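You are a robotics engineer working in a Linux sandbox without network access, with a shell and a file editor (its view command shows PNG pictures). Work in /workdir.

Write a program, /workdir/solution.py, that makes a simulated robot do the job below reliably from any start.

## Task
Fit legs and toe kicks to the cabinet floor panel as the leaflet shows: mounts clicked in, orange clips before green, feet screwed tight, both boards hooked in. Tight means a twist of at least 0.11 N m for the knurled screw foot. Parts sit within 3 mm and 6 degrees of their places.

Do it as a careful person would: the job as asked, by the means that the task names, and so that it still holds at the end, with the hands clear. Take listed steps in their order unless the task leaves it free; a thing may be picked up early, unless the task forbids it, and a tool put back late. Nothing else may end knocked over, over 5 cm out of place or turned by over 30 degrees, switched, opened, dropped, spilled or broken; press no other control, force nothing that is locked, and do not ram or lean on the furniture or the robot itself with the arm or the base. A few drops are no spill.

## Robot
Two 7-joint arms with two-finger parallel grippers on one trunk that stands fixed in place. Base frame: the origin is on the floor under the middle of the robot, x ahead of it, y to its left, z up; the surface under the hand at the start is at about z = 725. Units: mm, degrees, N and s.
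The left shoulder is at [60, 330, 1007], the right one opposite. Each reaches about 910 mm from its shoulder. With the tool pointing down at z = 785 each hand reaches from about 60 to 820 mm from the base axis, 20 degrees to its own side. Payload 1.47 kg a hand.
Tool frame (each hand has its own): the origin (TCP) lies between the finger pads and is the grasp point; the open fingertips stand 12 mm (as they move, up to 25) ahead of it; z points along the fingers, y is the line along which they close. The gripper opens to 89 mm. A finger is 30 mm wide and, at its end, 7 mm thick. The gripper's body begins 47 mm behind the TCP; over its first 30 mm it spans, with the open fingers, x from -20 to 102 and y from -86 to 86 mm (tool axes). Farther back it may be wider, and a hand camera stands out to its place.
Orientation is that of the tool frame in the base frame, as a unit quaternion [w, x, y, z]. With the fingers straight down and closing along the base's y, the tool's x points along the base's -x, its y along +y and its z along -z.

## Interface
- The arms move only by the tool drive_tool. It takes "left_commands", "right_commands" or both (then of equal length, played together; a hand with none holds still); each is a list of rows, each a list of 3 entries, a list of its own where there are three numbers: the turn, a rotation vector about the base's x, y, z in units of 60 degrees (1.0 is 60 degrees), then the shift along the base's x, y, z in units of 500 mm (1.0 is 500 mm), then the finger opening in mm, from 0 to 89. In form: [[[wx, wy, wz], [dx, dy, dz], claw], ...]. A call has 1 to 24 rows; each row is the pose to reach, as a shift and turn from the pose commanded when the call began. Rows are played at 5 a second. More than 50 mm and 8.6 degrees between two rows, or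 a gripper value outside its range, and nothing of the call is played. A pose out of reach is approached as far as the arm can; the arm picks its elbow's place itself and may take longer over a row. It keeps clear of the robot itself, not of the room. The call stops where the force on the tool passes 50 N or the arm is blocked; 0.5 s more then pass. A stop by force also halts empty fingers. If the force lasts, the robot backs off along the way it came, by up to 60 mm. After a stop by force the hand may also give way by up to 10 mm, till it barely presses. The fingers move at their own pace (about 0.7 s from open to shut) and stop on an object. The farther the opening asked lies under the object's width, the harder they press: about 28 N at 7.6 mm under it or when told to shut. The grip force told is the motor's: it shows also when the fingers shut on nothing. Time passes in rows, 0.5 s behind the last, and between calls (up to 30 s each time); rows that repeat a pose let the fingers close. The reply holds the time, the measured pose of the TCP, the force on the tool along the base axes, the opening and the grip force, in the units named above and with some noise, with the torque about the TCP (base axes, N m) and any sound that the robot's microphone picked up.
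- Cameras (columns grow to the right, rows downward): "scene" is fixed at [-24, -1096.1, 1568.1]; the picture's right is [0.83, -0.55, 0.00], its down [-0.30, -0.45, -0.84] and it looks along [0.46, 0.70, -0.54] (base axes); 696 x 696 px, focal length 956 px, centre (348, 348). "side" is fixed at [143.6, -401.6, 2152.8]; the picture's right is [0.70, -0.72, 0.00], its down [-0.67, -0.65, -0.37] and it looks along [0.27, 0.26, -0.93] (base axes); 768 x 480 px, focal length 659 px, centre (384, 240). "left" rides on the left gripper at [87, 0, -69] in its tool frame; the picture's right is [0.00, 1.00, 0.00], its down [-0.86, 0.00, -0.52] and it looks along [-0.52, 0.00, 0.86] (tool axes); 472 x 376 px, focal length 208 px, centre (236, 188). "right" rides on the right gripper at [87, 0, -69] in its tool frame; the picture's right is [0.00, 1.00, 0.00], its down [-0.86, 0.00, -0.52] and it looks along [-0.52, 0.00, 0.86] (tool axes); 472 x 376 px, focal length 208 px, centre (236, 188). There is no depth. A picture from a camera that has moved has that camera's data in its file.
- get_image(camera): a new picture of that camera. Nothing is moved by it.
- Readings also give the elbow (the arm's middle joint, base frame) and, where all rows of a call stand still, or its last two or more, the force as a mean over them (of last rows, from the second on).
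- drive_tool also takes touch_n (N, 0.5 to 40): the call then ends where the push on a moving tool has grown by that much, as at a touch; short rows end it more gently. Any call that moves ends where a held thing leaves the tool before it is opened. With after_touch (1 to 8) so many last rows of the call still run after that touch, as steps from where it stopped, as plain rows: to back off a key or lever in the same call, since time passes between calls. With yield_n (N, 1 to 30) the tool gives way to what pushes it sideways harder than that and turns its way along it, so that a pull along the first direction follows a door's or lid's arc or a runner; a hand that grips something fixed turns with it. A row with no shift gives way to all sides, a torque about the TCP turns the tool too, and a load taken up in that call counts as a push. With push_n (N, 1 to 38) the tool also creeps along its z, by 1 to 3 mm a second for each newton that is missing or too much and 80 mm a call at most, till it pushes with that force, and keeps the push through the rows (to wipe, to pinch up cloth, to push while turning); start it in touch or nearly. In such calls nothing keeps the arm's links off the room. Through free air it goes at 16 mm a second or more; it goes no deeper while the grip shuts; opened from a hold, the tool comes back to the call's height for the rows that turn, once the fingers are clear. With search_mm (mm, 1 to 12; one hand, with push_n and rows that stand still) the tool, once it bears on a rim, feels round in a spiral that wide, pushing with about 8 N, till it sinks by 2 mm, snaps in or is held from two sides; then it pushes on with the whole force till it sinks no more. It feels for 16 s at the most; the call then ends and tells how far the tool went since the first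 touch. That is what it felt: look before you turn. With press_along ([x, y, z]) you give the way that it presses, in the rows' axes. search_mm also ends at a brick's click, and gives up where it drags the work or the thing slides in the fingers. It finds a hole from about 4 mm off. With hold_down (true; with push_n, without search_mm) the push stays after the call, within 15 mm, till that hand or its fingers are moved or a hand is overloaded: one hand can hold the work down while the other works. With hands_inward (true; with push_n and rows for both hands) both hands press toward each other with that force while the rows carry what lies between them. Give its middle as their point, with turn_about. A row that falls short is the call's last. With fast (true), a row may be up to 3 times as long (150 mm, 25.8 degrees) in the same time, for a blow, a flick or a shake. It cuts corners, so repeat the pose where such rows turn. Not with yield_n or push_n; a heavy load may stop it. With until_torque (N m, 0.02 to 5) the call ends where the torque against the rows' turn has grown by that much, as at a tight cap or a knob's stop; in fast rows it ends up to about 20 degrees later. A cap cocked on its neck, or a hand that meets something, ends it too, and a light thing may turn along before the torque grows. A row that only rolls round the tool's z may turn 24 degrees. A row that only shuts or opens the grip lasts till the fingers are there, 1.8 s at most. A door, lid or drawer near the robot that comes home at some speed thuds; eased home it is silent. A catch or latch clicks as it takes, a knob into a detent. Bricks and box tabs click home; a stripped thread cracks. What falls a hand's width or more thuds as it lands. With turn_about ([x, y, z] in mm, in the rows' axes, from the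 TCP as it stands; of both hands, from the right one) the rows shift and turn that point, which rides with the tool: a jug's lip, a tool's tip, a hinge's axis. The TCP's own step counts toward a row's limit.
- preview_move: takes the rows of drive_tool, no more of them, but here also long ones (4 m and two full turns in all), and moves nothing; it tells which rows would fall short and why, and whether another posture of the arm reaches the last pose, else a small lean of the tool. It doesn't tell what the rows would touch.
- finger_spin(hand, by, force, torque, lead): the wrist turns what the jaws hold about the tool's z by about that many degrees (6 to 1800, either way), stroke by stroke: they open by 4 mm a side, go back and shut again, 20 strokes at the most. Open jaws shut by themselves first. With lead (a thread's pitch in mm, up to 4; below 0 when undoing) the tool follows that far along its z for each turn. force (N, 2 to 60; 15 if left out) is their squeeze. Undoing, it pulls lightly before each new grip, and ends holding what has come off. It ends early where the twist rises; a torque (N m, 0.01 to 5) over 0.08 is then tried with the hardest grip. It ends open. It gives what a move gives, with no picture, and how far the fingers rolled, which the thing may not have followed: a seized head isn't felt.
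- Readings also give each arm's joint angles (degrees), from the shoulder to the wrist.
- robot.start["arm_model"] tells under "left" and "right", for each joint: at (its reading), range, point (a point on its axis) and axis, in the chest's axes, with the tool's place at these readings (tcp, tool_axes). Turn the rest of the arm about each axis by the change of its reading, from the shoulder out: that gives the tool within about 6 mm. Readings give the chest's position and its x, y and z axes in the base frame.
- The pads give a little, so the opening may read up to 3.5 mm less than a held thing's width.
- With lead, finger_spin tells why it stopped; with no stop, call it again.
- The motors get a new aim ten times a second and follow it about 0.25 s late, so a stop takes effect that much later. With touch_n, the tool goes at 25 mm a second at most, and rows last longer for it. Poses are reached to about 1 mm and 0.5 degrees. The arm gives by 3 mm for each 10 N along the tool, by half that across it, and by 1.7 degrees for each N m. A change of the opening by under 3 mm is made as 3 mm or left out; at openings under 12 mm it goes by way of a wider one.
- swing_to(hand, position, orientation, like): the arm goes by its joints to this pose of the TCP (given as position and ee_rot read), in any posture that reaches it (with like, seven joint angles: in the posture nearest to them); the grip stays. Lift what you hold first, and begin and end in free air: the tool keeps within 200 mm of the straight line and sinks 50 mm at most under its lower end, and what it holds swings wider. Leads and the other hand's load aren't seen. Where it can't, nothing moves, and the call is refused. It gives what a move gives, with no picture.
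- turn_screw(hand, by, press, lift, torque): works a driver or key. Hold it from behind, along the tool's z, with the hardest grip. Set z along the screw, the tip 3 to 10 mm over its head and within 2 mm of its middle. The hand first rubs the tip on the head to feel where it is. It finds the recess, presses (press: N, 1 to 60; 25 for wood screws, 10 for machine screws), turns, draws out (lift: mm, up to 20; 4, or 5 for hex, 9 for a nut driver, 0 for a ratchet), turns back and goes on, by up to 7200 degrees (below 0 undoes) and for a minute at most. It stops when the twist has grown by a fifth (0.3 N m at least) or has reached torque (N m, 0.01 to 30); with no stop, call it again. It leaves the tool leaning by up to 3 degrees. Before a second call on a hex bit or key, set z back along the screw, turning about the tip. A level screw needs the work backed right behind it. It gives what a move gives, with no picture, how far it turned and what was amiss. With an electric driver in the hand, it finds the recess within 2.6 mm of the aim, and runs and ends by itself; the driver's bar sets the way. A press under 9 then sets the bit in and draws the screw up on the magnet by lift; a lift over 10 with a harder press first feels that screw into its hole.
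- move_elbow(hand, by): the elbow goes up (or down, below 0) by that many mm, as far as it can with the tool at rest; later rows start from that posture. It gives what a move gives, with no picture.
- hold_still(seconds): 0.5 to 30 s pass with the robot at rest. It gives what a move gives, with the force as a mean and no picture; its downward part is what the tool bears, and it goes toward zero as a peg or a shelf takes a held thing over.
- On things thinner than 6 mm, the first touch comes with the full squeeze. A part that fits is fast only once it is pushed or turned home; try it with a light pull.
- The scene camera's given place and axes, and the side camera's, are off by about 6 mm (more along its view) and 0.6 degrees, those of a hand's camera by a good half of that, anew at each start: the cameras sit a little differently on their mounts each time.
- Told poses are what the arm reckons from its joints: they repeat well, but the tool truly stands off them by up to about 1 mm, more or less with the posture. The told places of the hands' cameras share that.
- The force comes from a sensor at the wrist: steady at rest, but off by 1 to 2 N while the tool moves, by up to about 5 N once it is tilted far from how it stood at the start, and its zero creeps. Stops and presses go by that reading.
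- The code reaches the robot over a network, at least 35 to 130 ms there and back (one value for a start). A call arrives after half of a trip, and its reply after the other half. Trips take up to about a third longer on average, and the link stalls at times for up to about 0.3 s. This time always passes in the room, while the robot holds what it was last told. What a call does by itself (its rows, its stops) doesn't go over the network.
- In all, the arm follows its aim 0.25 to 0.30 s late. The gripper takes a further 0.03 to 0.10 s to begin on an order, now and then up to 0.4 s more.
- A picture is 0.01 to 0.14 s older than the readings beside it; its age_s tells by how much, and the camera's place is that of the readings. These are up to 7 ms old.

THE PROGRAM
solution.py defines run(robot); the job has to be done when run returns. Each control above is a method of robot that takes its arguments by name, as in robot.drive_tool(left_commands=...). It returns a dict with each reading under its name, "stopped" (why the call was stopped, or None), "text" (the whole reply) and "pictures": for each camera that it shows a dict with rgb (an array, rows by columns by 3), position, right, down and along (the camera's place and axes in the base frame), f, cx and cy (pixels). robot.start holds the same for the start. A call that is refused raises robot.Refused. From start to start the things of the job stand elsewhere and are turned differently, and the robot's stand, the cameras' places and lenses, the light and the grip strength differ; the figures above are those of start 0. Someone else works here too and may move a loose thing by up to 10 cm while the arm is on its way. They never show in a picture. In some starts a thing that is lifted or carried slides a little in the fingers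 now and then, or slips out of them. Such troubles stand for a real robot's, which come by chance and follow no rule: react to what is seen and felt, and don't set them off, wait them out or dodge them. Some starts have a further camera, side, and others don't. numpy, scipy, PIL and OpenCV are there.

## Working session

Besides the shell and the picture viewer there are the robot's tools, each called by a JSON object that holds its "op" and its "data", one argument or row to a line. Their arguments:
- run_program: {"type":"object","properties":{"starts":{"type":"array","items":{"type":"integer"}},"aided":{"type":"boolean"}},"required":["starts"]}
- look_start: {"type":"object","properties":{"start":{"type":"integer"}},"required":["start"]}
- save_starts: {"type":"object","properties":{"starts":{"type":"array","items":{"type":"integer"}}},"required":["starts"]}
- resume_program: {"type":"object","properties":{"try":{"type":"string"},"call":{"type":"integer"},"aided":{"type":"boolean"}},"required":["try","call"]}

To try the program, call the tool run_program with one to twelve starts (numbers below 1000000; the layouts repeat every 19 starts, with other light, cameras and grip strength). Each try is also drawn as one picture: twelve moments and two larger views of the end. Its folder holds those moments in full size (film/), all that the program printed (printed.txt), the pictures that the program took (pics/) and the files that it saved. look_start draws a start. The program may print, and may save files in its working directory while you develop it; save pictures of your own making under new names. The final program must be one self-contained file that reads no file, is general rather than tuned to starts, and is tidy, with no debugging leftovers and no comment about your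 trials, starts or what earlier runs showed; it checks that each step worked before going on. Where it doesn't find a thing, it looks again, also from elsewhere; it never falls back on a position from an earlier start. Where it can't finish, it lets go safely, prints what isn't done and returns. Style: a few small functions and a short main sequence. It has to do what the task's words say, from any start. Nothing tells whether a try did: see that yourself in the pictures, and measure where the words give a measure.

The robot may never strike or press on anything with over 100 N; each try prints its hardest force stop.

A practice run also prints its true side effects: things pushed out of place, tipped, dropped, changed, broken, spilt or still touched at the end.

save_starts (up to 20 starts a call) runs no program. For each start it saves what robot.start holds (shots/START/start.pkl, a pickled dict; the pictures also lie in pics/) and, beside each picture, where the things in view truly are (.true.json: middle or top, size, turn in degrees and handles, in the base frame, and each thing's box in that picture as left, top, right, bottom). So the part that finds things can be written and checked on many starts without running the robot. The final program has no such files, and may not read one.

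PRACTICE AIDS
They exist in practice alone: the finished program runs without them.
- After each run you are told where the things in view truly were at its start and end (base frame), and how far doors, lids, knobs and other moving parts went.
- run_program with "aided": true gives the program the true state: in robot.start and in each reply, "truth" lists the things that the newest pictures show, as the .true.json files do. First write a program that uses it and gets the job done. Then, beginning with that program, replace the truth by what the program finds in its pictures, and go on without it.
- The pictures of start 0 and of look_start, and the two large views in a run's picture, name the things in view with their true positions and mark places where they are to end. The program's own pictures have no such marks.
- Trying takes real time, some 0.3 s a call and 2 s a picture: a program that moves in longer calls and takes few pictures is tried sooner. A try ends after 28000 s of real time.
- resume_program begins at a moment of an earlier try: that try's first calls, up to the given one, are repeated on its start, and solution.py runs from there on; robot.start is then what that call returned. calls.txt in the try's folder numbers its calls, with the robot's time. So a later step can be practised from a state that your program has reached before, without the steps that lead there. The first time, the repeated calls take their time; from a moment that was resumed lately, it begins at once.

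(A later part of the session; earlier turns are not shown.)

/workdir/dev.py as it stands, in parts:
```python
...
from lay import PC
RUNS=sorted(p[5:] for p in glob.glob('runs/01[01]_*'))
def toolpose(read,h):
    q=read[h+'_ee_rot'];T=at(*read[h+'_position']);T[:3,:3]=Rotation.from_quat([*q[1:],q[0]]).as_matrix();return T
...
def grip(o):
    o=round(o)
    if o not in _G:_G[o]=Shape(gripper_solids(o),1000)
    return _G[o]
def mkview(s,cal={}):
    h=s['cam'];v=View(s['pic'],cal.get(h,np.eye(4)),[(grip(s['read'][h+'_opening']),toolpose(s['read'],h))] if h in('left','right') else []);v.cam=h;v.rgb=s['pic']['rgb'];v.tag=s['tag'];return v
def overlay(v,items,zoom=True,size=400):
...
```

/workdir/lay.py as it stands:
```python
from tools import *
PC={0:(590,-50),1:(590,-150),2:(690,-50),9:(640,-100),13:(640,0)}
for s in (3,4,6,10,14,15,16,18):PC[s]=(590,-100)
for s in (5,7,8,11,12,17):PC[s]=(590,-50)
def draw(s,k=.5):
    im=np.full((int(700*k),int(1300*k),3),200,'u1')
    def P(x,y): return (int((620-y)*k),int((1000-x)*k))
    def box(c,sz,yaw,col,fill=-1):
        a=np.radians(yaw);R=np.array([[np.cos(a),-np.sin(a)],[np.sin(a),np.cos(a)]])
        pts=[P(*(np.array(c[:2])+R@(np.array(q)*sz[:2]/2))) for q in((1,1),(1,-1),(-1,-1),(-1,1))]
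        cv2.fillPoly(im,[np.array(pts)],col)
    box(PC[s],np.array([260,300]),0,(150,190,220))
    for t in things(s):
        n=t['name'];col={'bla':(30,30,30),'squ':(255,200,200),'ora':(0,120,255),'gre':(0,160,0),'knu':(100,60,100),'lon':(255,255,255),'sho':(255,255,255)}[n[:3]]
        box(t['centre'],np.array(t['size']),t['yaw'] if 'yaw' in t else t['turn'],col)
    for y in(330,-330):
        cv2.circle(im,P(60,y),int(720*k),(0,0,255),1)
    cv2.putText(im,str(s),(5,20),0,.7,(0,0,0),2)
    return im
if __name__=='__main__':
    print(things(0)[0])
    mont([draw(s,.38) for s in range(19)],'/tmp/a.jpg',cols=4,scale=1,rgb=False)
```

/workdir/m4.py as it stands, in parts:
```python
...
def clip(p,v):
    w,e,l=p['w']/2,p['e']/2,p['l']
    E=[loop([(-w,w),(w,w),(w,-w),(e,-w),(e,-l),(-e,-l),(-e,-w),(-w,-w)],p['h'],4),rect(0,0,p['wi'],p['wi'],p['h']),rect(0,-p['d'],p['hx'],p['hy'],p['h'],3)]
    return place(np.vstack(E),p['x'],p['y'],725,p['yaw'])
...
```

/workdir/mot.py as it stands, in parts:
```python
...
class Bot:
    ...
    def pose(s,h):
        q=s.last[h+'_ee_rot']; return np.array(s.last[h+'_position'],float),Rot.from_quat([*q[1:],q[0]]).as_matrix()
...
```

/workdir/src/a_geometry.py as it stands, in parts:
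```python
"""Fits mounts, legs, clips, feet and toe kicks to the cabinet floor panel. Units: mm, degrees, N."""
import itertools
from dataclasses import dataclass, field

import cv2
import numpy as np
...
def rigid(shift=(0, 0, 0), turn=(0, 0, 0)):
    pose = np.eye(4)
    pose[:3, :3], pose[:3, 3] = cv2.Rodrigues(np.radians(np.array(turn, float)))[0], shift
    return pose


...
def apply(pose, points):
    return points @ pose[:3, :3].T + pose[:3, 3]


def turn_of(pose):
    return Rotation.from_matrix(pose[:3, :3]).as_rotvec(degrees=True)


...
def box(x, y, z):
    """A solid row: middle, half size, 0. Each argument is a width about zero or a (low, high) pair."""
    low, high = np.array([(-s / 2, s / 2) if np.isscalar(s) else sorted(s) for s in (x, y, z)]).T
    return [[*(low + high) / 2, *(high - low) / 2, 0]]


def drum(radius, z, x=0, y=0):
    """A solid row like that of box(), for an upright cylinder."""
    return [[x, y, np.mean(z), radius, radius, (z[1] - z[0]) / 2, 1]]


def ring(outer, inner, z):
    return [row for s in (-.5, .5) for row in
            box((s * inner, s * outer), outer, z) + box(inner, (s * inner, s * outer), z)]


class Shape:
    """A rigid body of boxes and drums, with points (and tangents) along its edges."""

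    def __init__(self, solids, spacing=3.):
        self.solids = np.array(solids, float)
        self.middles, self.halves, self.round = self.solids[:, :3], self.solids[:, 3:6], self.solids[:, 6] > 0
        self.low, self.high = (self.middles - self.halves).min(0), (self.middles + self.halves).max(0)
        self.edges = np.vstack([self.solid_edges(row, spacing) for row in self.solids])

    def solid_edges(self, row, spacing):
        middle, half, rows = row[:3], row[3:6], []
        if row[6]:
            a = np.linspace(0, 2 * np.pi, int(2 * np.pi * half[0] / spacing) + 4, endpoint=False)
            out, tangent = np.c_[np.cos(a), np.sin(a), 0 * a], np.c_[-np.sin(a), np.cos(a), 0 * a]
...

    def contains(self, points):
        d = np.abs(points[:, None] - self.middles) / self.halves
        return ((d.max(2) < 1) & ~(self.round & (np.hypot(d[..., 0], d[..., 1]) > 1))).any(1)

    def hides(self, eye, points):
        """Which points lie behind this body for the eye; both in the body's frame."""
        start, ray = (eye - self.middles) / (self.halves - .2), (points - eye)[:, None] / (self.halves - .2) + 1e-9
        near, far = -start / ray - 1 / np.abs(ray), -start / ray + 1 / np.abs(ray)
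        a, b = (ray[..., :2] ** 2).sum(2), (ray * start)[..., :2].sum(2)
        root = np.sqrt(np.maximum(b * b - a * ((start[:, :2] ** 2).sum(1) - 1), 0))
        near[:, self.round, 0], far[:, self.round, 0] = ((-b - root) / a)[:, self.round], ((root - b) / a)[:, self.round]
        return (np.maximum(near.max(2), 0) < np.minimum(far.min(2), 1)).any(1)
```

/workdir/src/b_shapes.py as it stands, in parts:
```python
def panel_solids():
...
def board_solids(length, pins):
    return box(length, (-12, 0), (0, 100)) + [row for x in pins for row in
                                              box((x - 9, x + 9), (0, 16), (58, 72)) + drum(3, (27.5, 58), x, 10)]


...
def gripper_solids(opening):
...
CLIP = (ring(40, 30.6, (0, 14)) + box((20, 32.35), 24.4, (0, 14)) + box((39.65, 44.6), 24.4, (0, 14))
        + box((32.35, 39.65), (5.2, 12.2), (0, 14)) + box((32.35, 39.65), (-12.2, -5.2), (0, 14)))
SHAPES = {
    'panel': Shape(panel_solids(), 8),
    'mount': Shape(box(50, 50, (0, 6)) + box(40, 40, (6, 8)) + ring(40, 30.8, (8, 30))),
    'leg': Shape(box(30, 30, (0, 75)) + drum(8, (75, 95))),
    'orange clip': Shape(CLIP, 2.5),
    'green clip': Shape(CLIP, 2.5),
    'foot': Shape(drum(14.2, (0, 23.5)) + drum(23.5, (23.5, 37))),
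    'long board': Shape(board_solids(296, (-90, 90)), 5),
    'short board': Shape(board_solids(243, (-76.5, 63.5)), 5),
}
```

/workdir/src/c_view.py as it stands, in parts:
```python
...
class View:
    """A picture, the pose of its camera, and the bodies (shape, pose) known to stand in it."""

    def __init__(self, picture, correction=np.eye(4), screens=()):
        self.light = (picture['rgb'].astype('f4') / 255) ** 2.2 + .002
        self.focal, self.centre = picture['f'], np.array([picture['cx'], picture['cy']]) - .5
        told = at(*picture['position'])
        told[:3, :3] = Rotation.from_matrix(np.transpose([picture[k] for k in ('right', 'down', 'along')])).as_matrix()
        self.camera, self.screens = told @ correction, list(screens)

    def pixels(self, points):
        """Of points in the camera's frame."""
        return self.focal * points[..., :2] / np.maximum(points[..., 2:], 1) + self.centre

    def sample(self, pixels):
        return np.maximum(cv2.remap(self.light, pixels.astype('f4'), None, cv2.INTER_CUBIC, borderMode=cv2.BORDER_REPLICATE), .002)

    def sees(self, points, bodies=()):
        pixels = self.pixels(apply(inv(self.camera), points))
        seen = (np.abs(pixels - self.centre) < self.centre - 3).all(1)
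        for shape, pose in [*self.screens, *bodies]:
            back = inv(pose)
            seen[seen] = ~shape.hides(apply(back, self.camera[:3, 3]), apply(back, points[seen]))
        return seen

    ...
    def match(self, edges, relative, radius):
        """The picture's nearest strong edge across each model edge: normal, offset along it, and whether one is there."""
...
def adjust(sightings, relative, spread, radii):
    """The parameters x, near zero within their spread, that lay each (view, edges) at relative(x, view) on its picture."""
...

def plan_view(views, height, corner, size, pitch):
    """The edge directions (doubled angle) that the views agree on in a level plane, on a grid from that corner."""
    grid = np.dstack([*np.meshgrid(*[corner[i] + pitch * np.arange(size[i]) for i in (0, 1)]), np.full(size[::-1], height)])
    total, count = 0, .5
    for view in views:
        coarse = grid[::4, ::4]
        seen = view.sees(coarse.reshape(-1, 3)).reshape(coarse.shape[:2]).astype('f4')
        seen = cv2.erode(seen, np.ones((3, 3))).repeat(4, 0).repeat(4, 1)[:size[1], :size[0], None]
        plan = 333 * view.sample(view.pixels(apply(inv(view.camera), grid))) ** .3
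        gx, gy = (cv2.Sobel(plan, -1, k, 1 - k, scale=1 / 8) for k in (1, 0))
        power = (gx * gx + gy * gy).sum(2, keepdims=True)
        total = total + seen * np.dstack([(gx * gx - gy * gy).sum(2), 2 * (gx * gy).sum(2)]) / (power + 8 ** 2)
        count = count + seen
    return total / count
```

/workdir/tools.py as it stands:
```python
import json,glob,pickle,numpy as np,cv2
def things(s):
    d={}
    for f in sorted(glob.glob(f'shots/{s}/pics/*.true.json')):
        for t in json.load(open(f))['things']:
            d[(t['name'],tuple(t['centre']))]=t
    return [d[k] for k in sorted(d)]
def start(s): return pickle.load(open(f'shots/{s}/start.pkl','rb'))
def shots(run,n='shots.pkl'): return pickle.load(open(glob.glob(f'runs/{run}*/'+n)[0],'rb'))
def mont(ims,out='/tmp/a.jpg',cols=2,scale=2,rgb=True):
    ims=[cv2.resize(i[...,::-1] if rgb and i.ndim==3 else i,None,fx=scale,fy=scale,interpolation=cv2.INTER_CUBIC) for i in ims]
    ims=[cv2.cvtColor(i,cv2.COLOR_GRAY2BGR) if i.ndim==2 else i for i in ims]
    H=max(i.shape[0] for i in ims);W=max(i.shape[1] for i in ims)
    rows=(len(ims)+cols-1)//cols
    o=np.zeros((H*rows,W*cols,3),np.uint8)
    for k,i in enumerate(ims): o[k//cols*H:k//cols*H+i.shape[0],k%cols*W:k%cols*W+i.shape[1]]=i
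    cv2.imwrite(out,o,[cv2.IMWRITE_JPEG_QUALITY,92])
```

```bash
cd /workdir; python3 - <<'E'
from tools import *
s=start(0)
print([k for k in s]); 
import pprint; pprint.pprint(s['arm_model']['left'],width=200,compact=True)
for k in range(19):
    s=start(k); print(k,s['chest position'],s['left_position'],s['right_position'],s['left_ee_rot'],list(s['pictures']),s['pictures']['left']['f'],s['pictures']['left']['rgb'].shape)
E
cat e6.py
```

```text
['stopped', 'text', 'time_s', 'left_position', 'left_ee_rot', 'left_wrist_force', 'left_wrist_torque', 'left_opening', 'left_grip_force', 'left_joint angles', 'left_elbow', 'right_position', 'right_ee_rot', 'right_wrist_force', 'right_wrist_torque', 'right_opening', 'right_grip_force', 'right_joint angles', 'right_elbow', 'chest position', 'chest axes', 'pictures', 'arm_model']
{'at': [77.35, -20.74, -60.88, 118.17, -18.99, 73.17, -156.27],
 'axis': [[0.0, 0.0, -1.0], [0.9757, 0.219, 0.0], [0.0775, -0.3455, -0.9352], [0.296, 0.9037, -0.3093], [-0.8759, 0.386, 0.2896], [0.4039, 0.9148, 0.0022], [-0.0008, -0.002, 1.0]],
 'point': [[60.0, 330.0, 0.0], [60.0, 330.0, 0.0], [37.3, 431.2, 274.0], [87.3, 418.0, 283.1], [416.8, 300.1, 254.1], [416.8, 300.1, 254.1], [486.4, 269.6, 157.1]],
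 'range': [[-175.0, 175.0], [-116.0, 118.0], [-175.0, 175.0], [-3.0, 181.0], [-175.0, 175.0], [-95.0, 178.0], [-175.0, 175.0]],
 'slides': [False, False, False, False, False, False, False],
 'tcp': [486.5, 269.9, 7.3],
 'tool_axes': [[-1.0, 0.0015, -0.0008], [0.0015, 1.0, 0.002], [0.0008, 0.002, -1.0]]}
0 [0.1, 0.1, 1007.1] [486.5, 269.8, 1014.2] [378.2, -101.4, 1061.0] [0.0, 0.001, 1.0, 0.001] ['scene', 'right', 'left', 'side'] 208.1 (376, 472, 3)
1 [-0.0, -0.1, 1007.0] [437.2, 151.8, 1012.8] [402.3, -228.6, 1069.7] [0.001, -0.001, 1.0, 0.0] ['scene', 'right', 'left', 'side'] 208.1 (376, 472, 3)
2 [-0.0, -0.1, 1007.2] [461.2, 270.3, 996.8] [435.5, -156.7, 1070.4] [0.002, -0.001, 1.0, 0.0] ['scene', 'right', 'left', 'side'] 208.1 (376, 472, 3)
3 [-0.1, -0.1, 1007.0] [471.6, 275.8, 1020.3] [438.3, -149.2, 992.4] [0.0, 0.0, 1.0, 0.0] ['scene', 'right', 'left', 'side'] 208.1 (376, 472, 3)
4 [-0.1, 0.0, 1007.0] [455.8, 278.6, 1006.0] [434.3, -160.0, 1018.1] [0.0, -0.001, 1.0, 0.0] ['scene', 'right', 'left', 'side'] 208.1 (376, 472, 3)
5 [0.2, 0.1, 1007.2] [444.0, 283.2, 1031.8] [452.3, -98.4, 989.0] [0.0, -0.001, 1.0, 0.001] ['scene', 'right', 'left', 'side'] 208.1 (376, 472, 3)
6 [-0.1, 0.1, 1006.9] [431.6, 257.9, 1037.1] [443.8, -133.2, 1004.9] [0.0, 0.0, 1.0, 0.0] ['scene', 'right', 'left', 'side'] 208.1 (376, 472, 3)
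7 [-0.1, -0.1, 1007.1] [448.1, 269.4, 1070.0] [443.0, -133.7, 1013.5] [0.0, 0.0, 1.0, 0.0] ['scene', 'right', 'left', 'side'] 208.1 (376, 472, 3)
8 [0.0, 0.3, 1007.1] [504.8, 332.9, 1017.3] [460.3, -50.0, 1028.8] [0.0, 0.0, 1.0, 0.0] ['scene', 'right', 'left', 'side'] 208.1 (376, 472, 3)
9 [0.1, 0.0, 1007.0] [388.5, 251.5, 1062.0] [448.0, -116.9, 1022.5] [0.001, 0.0, 1.0, -0.001] ['scene', 'right', 'left', 'side'] 208.1 (376, 472, 3)
10 [0.0, 0.2, 1007.1] [478.0, 313.3, 983.8] [433.3, -162.9, 1052.4] [0.0, 0.0, 1.0, 0.001] ['scene', 'right', 'left', 'side'] 208.1 (376, 472, 3)
11 [-0.1, 0.0, 1007.0] [388.2, 252.0, 1073.3] [446.6, -121.2, 975.6] [0.0, 0.0, 1.0, 0.0] ['scene', 'right', 'left', 'side'] 208.1 (376, 472, 3)
12 [0.1, -0.1, 1007.2] [402.2, 228.9, 1073.8] [387.6, -60.0, 1052.9] [0.0, 0.0, 1.0, 0.0] ['scene', 'right', 'left', 'side'] 208.1 (376, 472, 3)
13 [-0.0, -0.2, 1007.0] [402.5, 318.2, 1059.3] [386.1, -66.0, 1066.1] [0.0, 0.0, 1.0, 0.0] ['scene', 'right', 'left', 'side'] 208.1 (376, 472, 3)
14 [0.1, 0.1, 1007.1] [438.5, 240.8, 998.6] [447.2, -118.7, 980.6] [0.0, 0.001, 1.0, 0.0] ['scene', 'right', 'left', 'side'] 208.1 (376, 472, 3)
15 [0.2, -0.0, 1006.9] [401.2, 230.6, 1073.6] [384.6, -73.5, 1057.2] [0.0, 0.0, 1.0, 0.0] ['scene', 'right', 'left', 'side'] 208.1 (376, 472, 3)
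16 [-0.0, -0.0, 1007.1] [446.1, 123.8, 1054.9] [420.4, -193.1, 1073.1] [0.0, -0.001, 1.0, 0.0] ['scene', 'right', 'left', 'side'] 208.1 (376, 472, 3)
17 [-0.1, -0.1, 1007.2] [469.9, 253.7, 1011.2] [438.5, -147.5, 1050.6] [0.001, -0.001, 1.0, 0.0] ['scene', 'right', 'left', 'side'] 208.1 (376, 472, 3)
18 [0.1, 0.0, 1007.1] [488.6, 216.2, 994.7] [435.6, -156.7, 1012.9] [0.001, -0.001, 1.0, 0.0] ['scene', 'right', 'left', 'side'] 208.1 (376, 472, 3)
def ori(psi,tilt): return Rz(psi)@Ry(-tilt)@np.diag([1.,-1,-1])
SH={'left':np.array([60,330,1007.]),'right':np.array([60,-330,1007.])}
def ang(b,h):
    p,R=b.pose(h); psi=np.degrees(np.arctan2(R[0,1],-R[1,1]))
    mid=-20 if h=='left' else 20
    psi=(psi-mid+180)%360-180+mid
    return p,psi,np.degrees(np.arctan2(R[2,0],-R[2,2]))
def go2(b,T,fast=False):
    k=2.9 if fast else 1
    S={h:ang(b,h) for h in T}
    n=int(max(max(np.linalg.norm(np.array(T[h][0])-S[h][0])/48/k,np.hypot(T[h][1]-S[h][1],T[h][2]-S[h][2])/8.3/k) for h in T))+1
    for i0 in range(0,n,24):
        kw={}
        for h in T:
            f=i0/n;p0=S[h][0]+(np.array(T[h][0])-S[h][0])*f;R0=ori(S[h][1]+(T[h][1]-S[h][1])*f,S[h][2]+(T[h][2]-S[h][2])*f)
            rows=[]
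            for i in range(i0+1,min(n,i0+24)+1):
                f=i/n;p=S[h][0]+(np.array(T[h][0])-S[h][0])*f;R=ori(S[h][1]+(T[h][1]-S[h][1])*f,S[h][2]+(T[h][2]-S[h][2])*f)
                rows.append([list(Rot.from_matrix(R@R0.T).as_rotvec(degrees=True)/60),list((p-p0)/500),89.])
            kw[h+'_commands']=rows
        t0=b.last['time_s']
        try: b.call('drive_tool',**kw,**({'fast':True} if fast else {}))
        except Exception as e: print('refused',e);return
    if 0:
      for h in T: print(h,'rows',n,'dt',round(b.last['time_s']-t0,2),'err',(b.pose(h)[0]-T[h][0]).round(1),np.round(ang(b,h)[1:],1),T[h][1:],b.last[h+'_joint angles'],b.last['stopped'])
def run(robot):
    b=Bot(robot);t0=time.time()
    tr={}
    def shot(h,tag):
        r=b.shot(h,tag);b.shots[-1]['read']={k:v for k,v in b.last.items() if k not in('pictures','truth','arm_model')};b.shots[-1]['truth']=r.get('truth')
        for t in r.get('truth') or []: tr[(t['name'],tuple(t['centre']))]=t
    for c,p in robot.start['pictures'].items(): b.shots.append(dict(tag='start',cam=c,pic=p,read={k:v for k,v in robot.start.items() if k!='pictures'}))
    for t in robot.start['truth']: tr[(t['name'],tuple(t['centre']))]=t
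    for c,p in [('scene',robot.start['pictures']['scene'])]:
        import cv2
        im=p['rgb'].astype('f4');X,Y=np.meshgrid(np.arange(400,900,2.),np.arange(-450,350,2.))
        q=np.stack([X,Y,X*0+743],-1)-p['position'];z=q@p['along']
        o=cv2.remap(im,(p['f']*(q@p['right'])/z+p['cx']).astype('f4'),(p['f']*(q@p['down'])/z+p['cy']).astype('f4'),1)
        g=cv2.blur(np.minimum(o[...,0],o[...,1]),(130,150));i=np.unravel_index(g.argmax(),g.shape);P=np.array([X[i],Y[i]]);print(P)
    go2(b,{'left':((520,330,1020),-90,15),'right':((520,-330,1020),90,15)})
    for dx,dy in [(-100,400),(120,390),(90,150),(-100,150)]:
        go2(b,{'left':((P[0]+dx,P[1]+dy,990),0,40),'right':((P[0]+dx,P[1]-dy,990),0,40)})
        shot('left','survey');shot('right','survey')
    shot('scene','survey')
    go2(b,{'left':((P[0]-30,P[1]+20,930),60,20),'right':((560,-450,1000),0,20)},True);shot('left','cal')
    go2(b,{'left':((P[0]-30,P[1]+20,930),-120,10)},True);shot('left','cal')
    go2(b,{'left':((560,350,1000),0,20),'right':((560,-450,1000),0,20)},True)
    go2(b,{'right':((P[0]-30,P[1]-20,930),-60,20)},True);shot('right','cal')
    go2(b,{'right':((P[0]-30,P[1]-20,930),120,10)},True);shot('right','cal')
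    go2(b,{'right':((560,-400,1000),0,20)},True)
    T=sorted(tr.values(),key=lambda t:(t['name'],t['centre']))
    def pick(n,k): 
        c=[t for t in T if n in t['name']];return c[k%len(c)]
    for a,c in [(pick('mount',1),pick('foot',1)),(pick('cabinet leg',3),pick('green',1)),(pick('long',0),pick('short',0)),(pick('cabinet leg',0),pick('orange',0))]:
        G={}
        for h,t in(('left',a),('right',c)):
            d=np.array(t['centre'][:2])-SH[h][:2];az=np.degrees(np.arctan2(d[1],d[0]));r=np.linalg.norm(d)
            tilt=np.clip((r-680)*.3,0,45);z=930 if 'toe' in t['name'] else 880
            back=max(0,r-780)+tilt*.5
            G[h]=((*(np.array(t['centre'][:2])-d/r*back),z-30*('toe' not in t['name'])*('leg' not in t['name'])*(tilt==0)*0),az,tilt)
        if abs(G['left'][0][1]-G['right'][0][1])<260: continue
        go2(b,G);shot('left',a['name']);shot('right',c['name'])
    b.save();pickle.dump(T,open('truth.pkl','wb'));print('real',time.time()-t0,'sim',b.last['time_s'],'t0',t0)
```

```bash
cd /workdir; python3 - <<'E'
s=open('src/a_geometry.py').read()
s=s.replace('import itertools\nfrom dataclasses import dataclass, field\n','import itertools\nfrom dataclasses import dataclass\nfrom functools import cache\n')
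s=s.replace('''    """A rigid body of boxes and drums, with points (and tangents) along its edges."""

    def __init__(self, solids, spacing=3.):
        self.solids = np.array(solids, float)
''','''    """Boxes and drums in one piece, with points (and tangents) along its edges. It looks the same every period degrees."""

    def __init__(self, solids, spacing=3., period=360):
        self.solids, self.period = np.array(solids, float), period
''')
s=s.replace('''    def contains(self, points):
        d = np.abs(points[:, None] - self.middles) / self.halves
''','''    @cache
    def skin(self, spacing):
        """Points all over the faces."""
        points = []
        for middle, half, is_drum in zip(self.middles, self.halves, self.round):
            grid = np.stack(np.meshgrid(*[np.linspace(-1, 1, int(2 * h / spacing) + 2) for h in half]), -1).reshape(-1, 3)
            grid = grid[np.abs(grid).max(1) == 1]
            if is_drum:
                grid[:, :2] /= np.maximum(norm(grid[:, :2], axis=1), 1)[:, None]
            points.append(middle + half * grid)
        return np.vstack(points)

    def contains(self, points, margin=0):
        d = np.abs(points[:, None] - self.middles) / (self.halves + margin)
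''')
s=s.replace('''        return (np.maximum(near.max(2), 0) < np.minimum(far.min(2), 1)).any(1)
''','''        return (np.maximum(near.max(2), 0) < np.minimum(far.min(2), 1)).any(1)


@dataclass(eq=False)
class Body:
    """A thing and where it is."""
    kind: str
    pose: np.ndarray

    @property
    def shape(self):
        return SHAPES[self.kind]

    @property
    def middle(self):
        return apply(self.pose, (self.shape.low + self.shape.high) / 2)

    def hides(self, eye, points):
        rays, back = points - eye, inv(self.pose)
        near = norm(np.cross(rays, self.middle - eye), axis=1) < norm(rays, axis=1) * norm(self.shape.high - self.shape.low) / 2
        if near.any():
            near[near] = self.shape.hides(apply(back, eye), apply(back, points[near]))
        return near
''')
open('src/a_geometry.py','w').write(s)
s=open('src/b_shapes.py').read()
s=s[:s.index('SHAPES = {')]+'''SHAPES = {
    'panel': Shape(panel_solids(), 8),
    'mount': Shape(box(50, 50, (0, 6)) + box(40, 40, (6, 8)) + ring(40, 30.8, (8, 30)), period=90),
    'leg': Shape(box(30, 30, (0, 75)) + drum(8, (75, 95)), period=90),
    'orange clip': Shape(CLIP, 2.5),
    'green clip': Shape(CLIP, 2.5),
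    'foot': Shape(drum(14.2, (0, 23.5)) + drum(23.5, (23.5, 37)), period=0),
    'long board': Shape(board_solids(296, (-90, 90)), 5),
    'short board': Shape(board_solids(243, (-76.5, 63.5)), 5),
    'stand': Shape(box(82, (7, 28), (0, 30)) + box(82, (-28, -7), (0, 30)), 4, period=180),
    'leaflet': Shape(box((0, 1), 421, (0, 300)), 8),
    **{opening: Shape(gripper_solids(opening), 1000) for opening in range(0, 91, 2)},
}
'''
open('src/b_shapes.py','w').write(s)
s=open('src/c_view.py').read()
s=s.replace('''        for shape, pose in [*self.screens, *bodies]:
            back = inv(pose)
            seen[seen] = ~shape.hides(apply(back, self.camera[:3, 3]), apply(back, points[seen]))
''','''        for body in [*self.screens, *bodies]:
            seen[seen] = ~body.hides(self.camera[:3, 3], points[seen])
''').replace("the bodies (shape, pose) known","the bodies known")
open('src/c_view.py','w').write(s)
s=open('dev.py').read()
s=s.replace("[(grip(s['read'][h+'_opening']),toolpose(s['read'],h))]","[Body(2*round(s['read'][h+'_opening']/2),toolpose(s['read'],h))]")
s=s.replace("RUNS=sorted(p[5:] for p in glob.glob('runs/01[01]_*'))","RUNS=sorted(p[5:] for p in glob.glob('runs/01[01]_*') if p[-2:] not in('27','32'))")
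open('dev.py','w').write(s)
E
cat > t5.py <<'E'
from dev import *
cals=pickle.load(open('cals.pkl','rb'))
# stand dims
ims=[]
for r in('011_start23','010_start1','010_start2','011_start35'):
    S=shots(r);cal,P=cals[r];V=[mkview(s,cal) for s in S if s['cam'] in('left','right') and s['tag']=='survey']
    for sy in(1,-1):
      for v in V:
        c=P[:3,3]+[0,sy*380,30]
        if v.sees(c[None])[0] and abs(v.camera[1,3]-c[1])<60 and v.camera[0,3]<c[0]:
            X,Y=np.meshgrid(c[0]+np.arange(100,-100,-.5),c[1]+np.arange(100,-100,-.5),indexing='ij');G=np.dstack([X,Y,X*0+755])
            ims.append((v.sample(v.pixels(apply(inv(v.camera),G)))**.4*255).clip(0,255).astype('u1'))
mont(ims,cols=4,scale=1)
E
time python3 t5.py
```

```text
real	0m1.574s
user	0m1.282s
sys	0m0.158s
```

View /tmp/a.jpg

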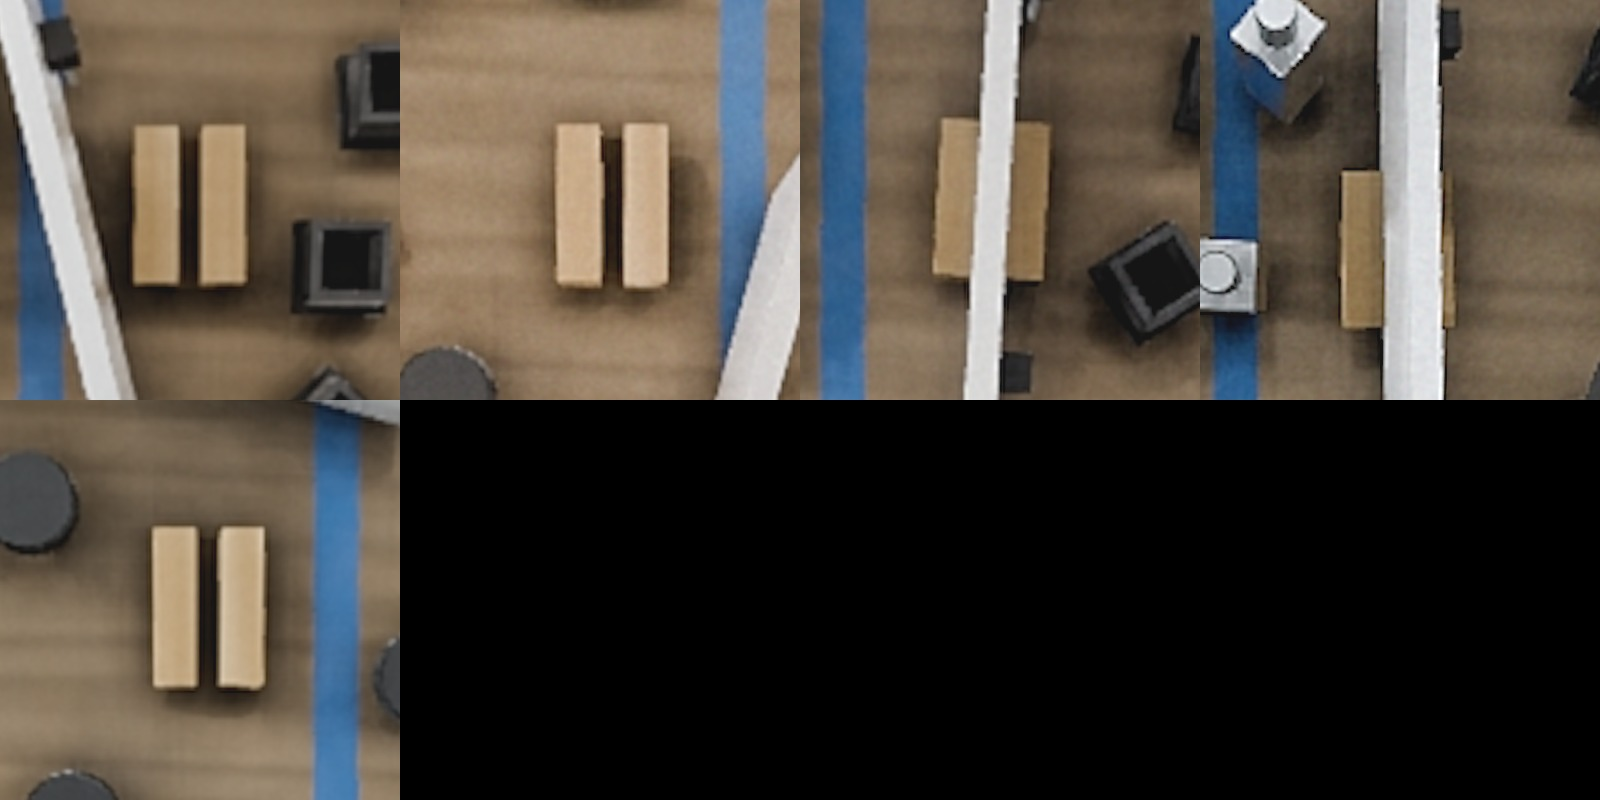

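```bash
cd /workdir; sed -i "s/box(82, (7, 28), (0, 30)) + box(82, (-28, -7), (0, 30))/box(80, (6.5, 27.5), (0, 30)) + box(80, (-27.5, -6.5), (0, 30))/; s/Shape(box((0, 1), 421, (0, 300)), 8)/Shape(box((0, .5), 421, (0, 300)), 20)/" src/b_shapes.py
cat > src/d_find.py <<'E'


# ---------------------------------------------------------------- finding things

def rim(body):
    """The edges by which a body is known from above."""
    edges = body.shape.edges
    if body.kind == 'leaflet':
        return edges[edges[:, 0] < .1]
    height, slope = edges[:, :3] @ body.pose[2, :3], edges[:, 3:] @ body.pose[2, :3]
    return edges[(height - height.min() > .7 * np.ptp(height)) & (np.abs(slope) < .5)]


def sightings(body, edges, views, others):
    points = apply(body.pose, edges[:, :3])
    found = [(view, edges[view.sees(points, [body, *(b for b in others if b is not body)])]) for view in views]
    return [(view, seen) for view, seen in found if len(seen) > 8]


def refine(body, views, others, spread, radii=(3, 2, 2), edges=None):
    """Lays the body's edges on the pictures; spread is the doubt about its shift and turn, in base axes."""
    seen, start, pivot = sightings(body, rim(body) if edges is None else edges, views, others), body.pose, body.middle

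    def moved(x):
        return rigid(pivot + x[:3], x[3:]) @ at(*-pivot) @ start
    if seen:
        body.pose = moved(adjust(seen, lambda x, view: inv(view.camera) @ moved(x), spread, radii))
    return body


def support(body, views, others):
    """The share of the body's rim in view that the pictures bear out, and how many whole rims were in view."""
    edges, hits = rim(body), []
    for view, seen in sightings(body, edges, views, others):
        relative = inv(view.camera) @ body.pose
        normals, offsets, found = view.match(seen, relative, 2)
        hits += list(found & (np.abs((view.pixels(apply(relative, seen[:, :3])) * normals).sum(1) - offsets) < .8))
    return sum(hits) / max(len(hits), 1), len(hits) / len(edges)


def tint(body, views, others):
    """Of the body's top: red and blue over green, and its brightness in the picture, as logarithms."""
    points = apply(body.pose, body.shape.skin(2))
    points = points[points[:, 2] > points[:, 2].max() - 1][::3]
    rows = [np.zeros((1, 3))]
    for view in views:
        seen = points[view.sees(points, [b for b in others if b is not body])]
        if len(seen):
            red, green, blue = np.log(view.sample(view.pixels(apply(inv(view.camera), seen))[None])[0]).T
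            rows.append(np.c_[red - green, blue - green, green - np.log(np.median(view.light[::8, ::8, 1]))])
    return np.median(np.vstack(rows), 0)


def candidates(model, views, others, centre, reach, count, yaws=None, pitch=2.):
    """Copies of a body that rests over the origin, moved to where its rim suits the pictures best."""
    edges = rim(model)
    points, tangents = apply(model.pose, edges[:, :3]), edges[:, 3:] @ model.pose[:3, :3].T
    radius = norm(points[:, :2], axis=1).max()
    pad, corner = int(radius / pitch) + 2, np.subtract(centre[:2], reach)
    size = tuple((2 * np.array(reach) / pitch).astype(int) + 2 * pad + 1)
    heights, level = np.unique(points[:, 2].round(), return_inverse=True)
    field = np.dstack([cv2.GaussianBlur(plan_view(views, others, z, corner - pad * pitch, size, pitch), (0, 0), .7) for z in heights])
    yaws, best, turn = yaws or (0, model.shape.period + .1), -1, 0
    for yaw in np.arange(*yaws, np.degrees(1.5 * pitch / radius)):
        (column, row), (tx, ty) = (apply(at(yaw=yaw), points)[:, :2] / pitch + pad).round().astype(int).T, apply(at(yaw=yaw), tangents).T[:2]
        template = np.zeros((2 * pad + 1, 2 * pad + 1, len(heights), 2), 'f4')
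        np.add.at(template, (row, column, level), np.c_[ty * ty - tx * tx, -2 * tx * ty])
        score = cv2.matchTemplate(field, template.reshape(2 * pad + 1, 2 * pad + 1, -1), cv2.TM_CCORR)
        best, turn = np.maximum(best, score), np.where(score > best, yaw, turn)
    for _ in range(count):
        row, column = np.unravel_index(best.argmax(), best.shape)
        body = Body(model.kind, at(*corner + pitch * np.array([column, row]), 0, turn[row, column]) @ model.pose)
        body.sc = best.max() / len(edges)
        cv2.circle(best, (int(column), int(row)), int(20 / pitch), -1, -1)
        yield body
E
python3 - <<'E'
s=open('/workdir/src/c_view.py').read()
s=s.replace("def plan_view(views, height,","def plan_view(views, bodies, height,").replace("view.sees(coarse.reshape(-1, 3))","view.sees(coarse.reshape(-1, 3), bodies)")
s=s.replace("""astype('f4')
        seen = cv2.erode""","""astype('f4')
        seen = cv2.erode""")
open('/workdir/src/c_view.py','w').write(s)
E
cat > t6.py <<'E'
from dev import *
import sys
cals=pickle.load(open('cals.pkl','rb'))
for r in RUNS[int(sys.argv[1]):int(sys.argv[2])]:
    S=shots(r);cal,P=cals[r];T=pickle.load(open(f'runs/{r}/truth.pkl','rb'))
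    V=[mkview(s,cal) for s in S if s['cam'] in('left','right') and s['tag']=='survey'];known=[]
    print(r)
    for kind,key,n,m in(('long board','long',1,4),('short board','short',1,4),('leg','cabinet leg',4,6),('foot','foot',4,6),('mount','mount',4,6),('orange clip','clip',4,6),('stand','kick',2,4)):
        t0=time.time();out=[]
        for b in candidates(Body(kind,at(z=725)),V,[k for k in known if 'board' in k.kind],P[:2,3]+[60,0],(310,540),m,pitch=3. if 'board' in kind else 2.):
            refine(b,V,known,[5,5,3 if 'board' in kind or kind=='stand' else 0,0,0,5],(4,3,2,2))
            s,k=support(b,V,known);c=tint(b,V,known)
            d,nm=min((np.hypot(*(b.middle[:2]-t['centre'][:2])),t['name']) for t in T)
            out.append((s,f"{b.sc:.2f}/{s:.2f}({k:.1f})"+(f'*{d:.1f}' if d<8 and key in nm else '-'+nm.split()[-1][:2] if d<25 else '?')+f"[{c[0]:.1f} {c[1]:.1f} {c[2]:.1f}]"+(f'z{b.pose[2,3]:.0f}' if 'board' in kind or kind=='stand' else ''),b))
        out.sort(key=lambda o:-o[0]);known+=[o[2] for o in out[:n]]
        print(' ',kind[:5],' '.join(o[1] for o in out),round(time.time()-t0,1))
    t0=time.time()
    for b in candidates(Body('leaflet',rigid((0,0,725),(0,29,0))),V,[],P[:2,3]+[230,0],(80,150),2,(-12,12),4.):
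        refine(b,V,known,[10,10,0,0,2,3],(6,4,3,2));print('  leaf',round(b.sc,2),np.round(support(b,V,known),2),(b.pose[:3,3]-P[:3,3]).round(),turn_of(b.pose).round(1),round(time.time()-t0,1))
E
python3 t6.py 0 3
```

```text
010_start1
  long  0.42/0.97(1.8)*0.6[-0.0 0.0 1.7]z723 0.45/0.81(2.3)?[-0.1 0.0 1.3]z728 0.42/0.68(2.7)-ki[-0.1 0.0 1.3]z728 0.41/0.49(3.7)?[0.2 -0.4 -0.6]z724 5.7
  short 0.47/0.94(2.0)?[-0.0 0.0 1.7]z723 0.51/0.91(2.5)*1.2[-0.1 0.0 1.4]z728 0.48/0.88(1.9)-ki[-0.0 0.0 1.7]z723 0.44/0.78(2.4)-ki[-0.1 0.0 1.3]z728 3.9
  leg 0.46/0.94(2.9)*0.7[-0.1 0.0 1.2] 0.53/0.85(5.3)*0.7[-0.1 0.0 1.3] 0.44/0.76(4.1)*1.3[-0.1 0.0 1.3] 0.49/0.74(2.6)*0.7[-0.1 0.0 1.6] 0.33/0.56(1.2)-mo[-0.1 0.1 -3.3] 0.25/0.43(2.3)?[0.0 0.0 1.1] 1.3
  foot 0.45/0.82(1.5)?[-0.2 0.2 -1.2] 0.32/0.75(1.0)*0.8[-0.3 0.2 -1.0] 0.33/0.53(3.2)-mo[-0.1 0.1 -2.6] 0.37/0.47(1.0)-mo[-0.2 0.2 -1.7] 0.34/0.45(2.2)-mo[-0.0 0.0 -2.4] 0.35/0.44(4.5)?[-0.1 0.1 -2.0] 0.6
  mount 0.38/0.94(0.3)*0.3[-0.2 0.1 -0.8] 0.53/0.85(4.8)?[-0.2 0.1 -1.0] 0.42/0.85(2.4)*0.7[-0.2 0.2 -1.8] 0.47/0.78(1.0)*0.6[-0.2 0.2 -1.6] 0.31/0.46(3.4)-cl[-0.4 -0.5 -0.2] 0.35/0.41(2.7)-cl[0.7 -0.7 -0.4] 0.8
  orang 0.52/1.00(2.6)*1.0[0.9 -1.0 0.3] 0.62/1.00(3.6)*1.1[-0.9 -0.6 0.5] 0.56/0.99(2.1)*0.6[-1.0 -0.7 0.6] 0.31/0.54(2.3)*5.7[-0.2 -0.5 -1.3] 0.28/0.50(2.6)?[0.3 -0.5 0.9] 0.34/0.50(3.6)*5.9[-0.1 -0.5 -1.1] 2.9
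  stand 0.40/0.96(2.3)?[0.2 -0.5 1.2]z715 0.40/0.56(2.2)?[0.2 -0.4 0.1]z730 0.39/0.49(2.7)?[-0.3 -0.4 -0.5]z724 0.38/0.48(1.9)?[-0.2 0.2 1.2]z725 2.2
  leaf 0.27 [0.82 3.1 ] [213.   1.   2.] [ 0.  30.1 -0.1] 2.9
  leaf 0.21 [0.65 3.03] [213. -16.   4.] [-0.  31.5  0.1] 2.9
010_start2
  long  0.57/0.97(3.2)*1.5[0.0 -0.0 1.8]z728 0.53/0.90(3.1)-ki[0.0 -0.0 1.8]z728 0.52/0.90(2.9)-ki[0.0 -0.0 1.8]z728 0.50/0.86(3.2)?[0.0 -0.0 1.8]z728 4.6
  short 0.52/0.98(3.1)*1.0[0.0 0.0 1.7]z729 0.45/0.86(3.3)-ki[0.0 0.0 1.7]z729 0.45/0.50(1.7)?[0.3 -0.3 -0.7]z723 0.47/0.50(1.7)?[0.3 -0.4 -0.6]z724 4.4
  leg 0.56/0.77(3.7)*1.2[0.0 -0.0 1.5] 0.44/0.73(3.6)*0.5[0.0 -0.0 1.4] 0.45/0.71(3.7)*0.9[0.0 -0.0 1.3] 0.39/0.69(1.9)*1.5[0.0 -0.0 1.3] 0.29/0.62(1.3)-cl[0.6 -0.6 0.1] 0.27/0.55(1.8)?[0.4 -0.5 0.0] 1.5
  foot 0.52/0.81(3.9)*1.1[0.0 0.1 -0.9] 0.55/0.73(4.0)?[0.0 0.1 -1.1] 0.49/0.71(2.7)*0.8[0.0 0.1 -1.0] 0.53/0.70(2.3)*0.3[0.0 0.1 -1.2] 0.30/0.57(3.0)?[0.0 -0.0 -1.9] 0.28/0.40(3.8)?[0.3 -0.4 1.1] 0.7
  mount 0.49/0.91(3.0)?[0.0 0.0 -1.2] 0.48/0.83(2.9)*1.0[0.0 0.0 -1.2] 0.52/0.83(3.2)*1.0[0.0 0.0 -1.1] 0.40/0.64(1.5)-cl[0.9 -1.0 0.4] 0.28/0.55(4.0)?[0.3 -0.4 1.1] 0.24/0.45(6.0)?[0.3 -0.4 1.1] 1.0
  orang 0.64/1.00(4.9)*1.1[1.0 -0.9 0.6] 0.63/0.99(4.1)*1.0[-0.8 -0.8 1.0] 0.62/0.98(5.8)*0.6[-0.7 -0.8 0.3] 0.48/0.91(0.5)*1.6[1.0 -1.1 0.6] 0.34/0.52(4.2)*4.8[0.1 -0.6 -1.7] 0.31/0.51(4.9)*6.0[0.8 -0.6 -2.3] 3.0
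  stand 0.36/0.55(3.3)?[0.1 -0.2 1.5]z715 0.35/0.54(3.1)?[-0.3 -0.6 -1.0]z724 0.39/0.52(2.6)?[-0.1 0.1 1.5]z721 0.36/0.38(2.4)?[0.3 -0.4 -0.0]z721 1.8
  leaf 0.24 [0.84 3.  ] [197.   9.   2.] [  2.5  30.4 -10.2] 2.0
  leaf 0.21 [0.68 2.89] [203.  41.   1.] [  2.5  30.1 -10.2] 2.0
010_start6
  long  0.42/0.39(3.6)?[0.5 -0.8 -0.6]z728 0.43/0.39(3.8)?[0.6 -0.8 -0.3]z728 0.42/0.34(4.0)?[0.6 -0.8 -0.4]z727 0.42/0.33(3.7)?[0.7 -0.9 -0.3]z728 3.9
  short 0.47/0.94(2.2)*1.1[0.3 -0.2 1.7]z730 0.41/0.85(2.3)?[0.0 -0.0 1.6]z730 0.42/0.85(2.0)-ki[0.3 -0.2 1.7]z730 0.41/0.81(2.3)-ki[0.3 -0.2 1.6]z730 3.7
  leg 0.49/0.82(3.7)*0.8[0.0 -0.0 1.5] 0.46/0.81(3.6)*1.0[0.0 -0.0 1.4] 0.50/0.80(3.0)*0.6[0.0 -0.0 1.4] 0.32/0.70(0.9)-mo[0.1 -0.1 -2.7] 0.31/0.69(1.0)-mo[0.1 -0.0 -3.6] 0.24/0.43(1.9)?[0.1 -0.1 0.0] 1.2
  foot 0.43/0.78(1.2)?[0.4 -0.3 -1.2] 0.49/0.69(2.9)*2.0[0.4 -0.3 -1.3] 0.37/0.55(1.0)*1.5[0.4 -0.3 -1.3] 0.35/0.51(2.8)-mo[0.2 -0.1 -1.7] 0.36/0.43(3.1)?[0.1 -0.1 -1.9] 0.40/0.35(2.4)?[0.4 -0.5 1.1] 0.5
  mount 0.34/0.97(1.0)*0.3[0.1 -0.1 -1.3] 0.41/0.96(0.5)*0.1[0.1 -0.1 -0.9] 0.50/0.94(3.2)?[0.1 -0.1 -1.2] 0.55/0.78(0.8)*0.6[0.2 -0.1 -0.9] 0.33/0.50(3.0)-cl[-0.4 -1.1 0.1] 0.32/0.45(3.0)-cl[1.3 -1.3 -0.3] 0.9
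  orang 0.60/1.00(3.3)*1.4[1.4 -1.6 0.4] 0.57/0.95(3.2)*1.7[-0.5 -1.1 0.7] 0.65/0.94(4.7)*1.2[1.3 -1.4 0.4] 0.61/0.84(5.0)*1.6[-0.6 -1.0 0.8] 0.35/0.56(5.0)*4.3[-0.1 -1.0 -1.4] 0.37/0.47(4.5)*6.3[1.2 -1.0 -1.8] 2.9
  stand 0.31/0.56(4.0)?[0.2 -0.1 -0.8]z728 0.31/0.54(1.4)?[0.3 0.1 -0.3]z722 0.37/0.51(2.0)-ki[0.5 -0.8 0.5]z727 0.33/0.41(5.6)?[0.4 -0.5 0.4]z725 2.0
  leaf 0.28 [0.6  2.74] [220. -33.  -0.] [-1.  29.7  4.2] 2.9
  leaf 0.23 [0.66 2.81] [222. -55.   5.] [-1.  33.8  4.2] 3.0
```

```bash
cd /workdir; cat > t7.py <<'E'
from dev import *
cals=pickle.load(open('cals.pkl','rb'))
for r in RUNS:
    S=shots(r);cal,P=cals[r];o=''
    for h in('left','right'):
        rows=[]
        for s in S:
            if s['cam']==h:
                L=(s['pic']['rgb']/255)**2.2+.002;c=np.log(np.median(L[-12:,150:320],(0,1)));v=mkview(s,cal);t=tint(Body('panel',P),[v],[])
                rows.append([c[0]-c[1],c[2]-c[1],c[1],*(t if t.any() else [np.nan]*3)])
        rows=np.array(rows);o+=f" {np.nanmedian(rows,0).round(2)} sd {np.nanstd(rows,0).round(2)[:3]}"
    print(r[4:],o)
E
python3 t7.py
```

```text
start1  [-0.04  0.01 -0.34  0.1  -0.24  1.54] sd [0.02 0.01 0.34] [-0.08  0.05 -0.64  0.07 -0.19  1.48] sd [0.02 0.01 0.22]
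start2  [ 0.02 -0.01 -0.28  0.2  -0.3   1.77] sd [0.03 0.03 0.41] [ 0.01  0.01 -0.64  0.18 -0.22  1.65] sd [0.01 0.01 0.22]
start6  [ 0.02  0.   -0.57  0.22 -0.29  1.58] sd [0.04 0.06 0.38] [ 0.36 -0.32 -1.37  0.45 -0.45  1.5 ] sd [0.18 0.26 1.34]
start9  [-0.01 -0.01 -0.25  0.16 -0.27  1.72] sd [0.01 0.02 0.37] [ 0.01  0.01 -0.5   0.15 -0.21  1.25] sd [0.01 0.01 0.21]
start19  [ 0.01  0.01 -0.43  0.17 -0.24  1.57] sd [0.01 0.01 0.23] [ 0.08 -0.02 -0.46  0.24 -0.25  1.23] sd [0.01 0.   0.27]
start22  [ 0.01  0.02 -0.41  0.21 -0.27  1.74] sd [0.02 0.02 0.27] [ 0.16 -0.07 -2.53  0.23 -0.25  1.58] sd [0.1  0.14 0.85]
start23  [ 0.   -0.01 -0.43  0.18 -0.25  1.36] sd [0.02 0.02 0.27] [ 0.05 -0.04 -0.51  0.2  -0.23  1.39] sd [0.02 0.02 0.28]
start24  [ 0.44 -0.57 -2.32  0.28 -0.34  1.5 ] sd [0.17 0.23 0.71] [-0.01 -0.04 -0.55  0.12 -0.24  1.43] sd [0.11 0.17 1.25]
start26  [ 0.04 -0.02 -0.7   0.15 -0.17  1.03] sd [0.01 0.01 0.16] [ 0.07 -0.09 -0.5   0.13 -0.16  1.09] sd [0.07 0.08 0.71]
start29  [-0.05  0.02 -0.2   0.09 -0.2   1.41] sd [0.01 0.01 0.26] [ 0.2  -0.2  -2.04  0.19 -0.22  1.34] sd [0.16 0.25 0.77]
start30  [ 0.13 -0.03 -1.01  0.22 -0.21  1.5 ] sd [0.08 0.1  0.6 ] [ 0.31 -0.31 -2.61  0.2  -0.22  1.36] sd [0.16 0.23 0.81]
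start31  [ 0.02  0.   -0.76  0.24 -0.34  1.73] sd [0.02 0.02 0.32] [ 0.25 -0.12 -3.14  0.24 -0.28  1.77] sd [0.11 0.28 1.13]
start33  [ 0.31 -0.42 -1.47  0.11 -0.16  1.01] sd [0.15 0.22 0.55] [ 0.09 -0.06 -0.47  0.19 -0.19  0.9 ] sd [0.01 0.02 0.18]
start35  [-0.02  0.03 -0.41  0.17 -0.29  1.76] sd [0.01 0.01 0.35] [-0.01 -0.02 -0.46  0.17 -0.32  1.49] sd [0.   0.01 0.21]
```

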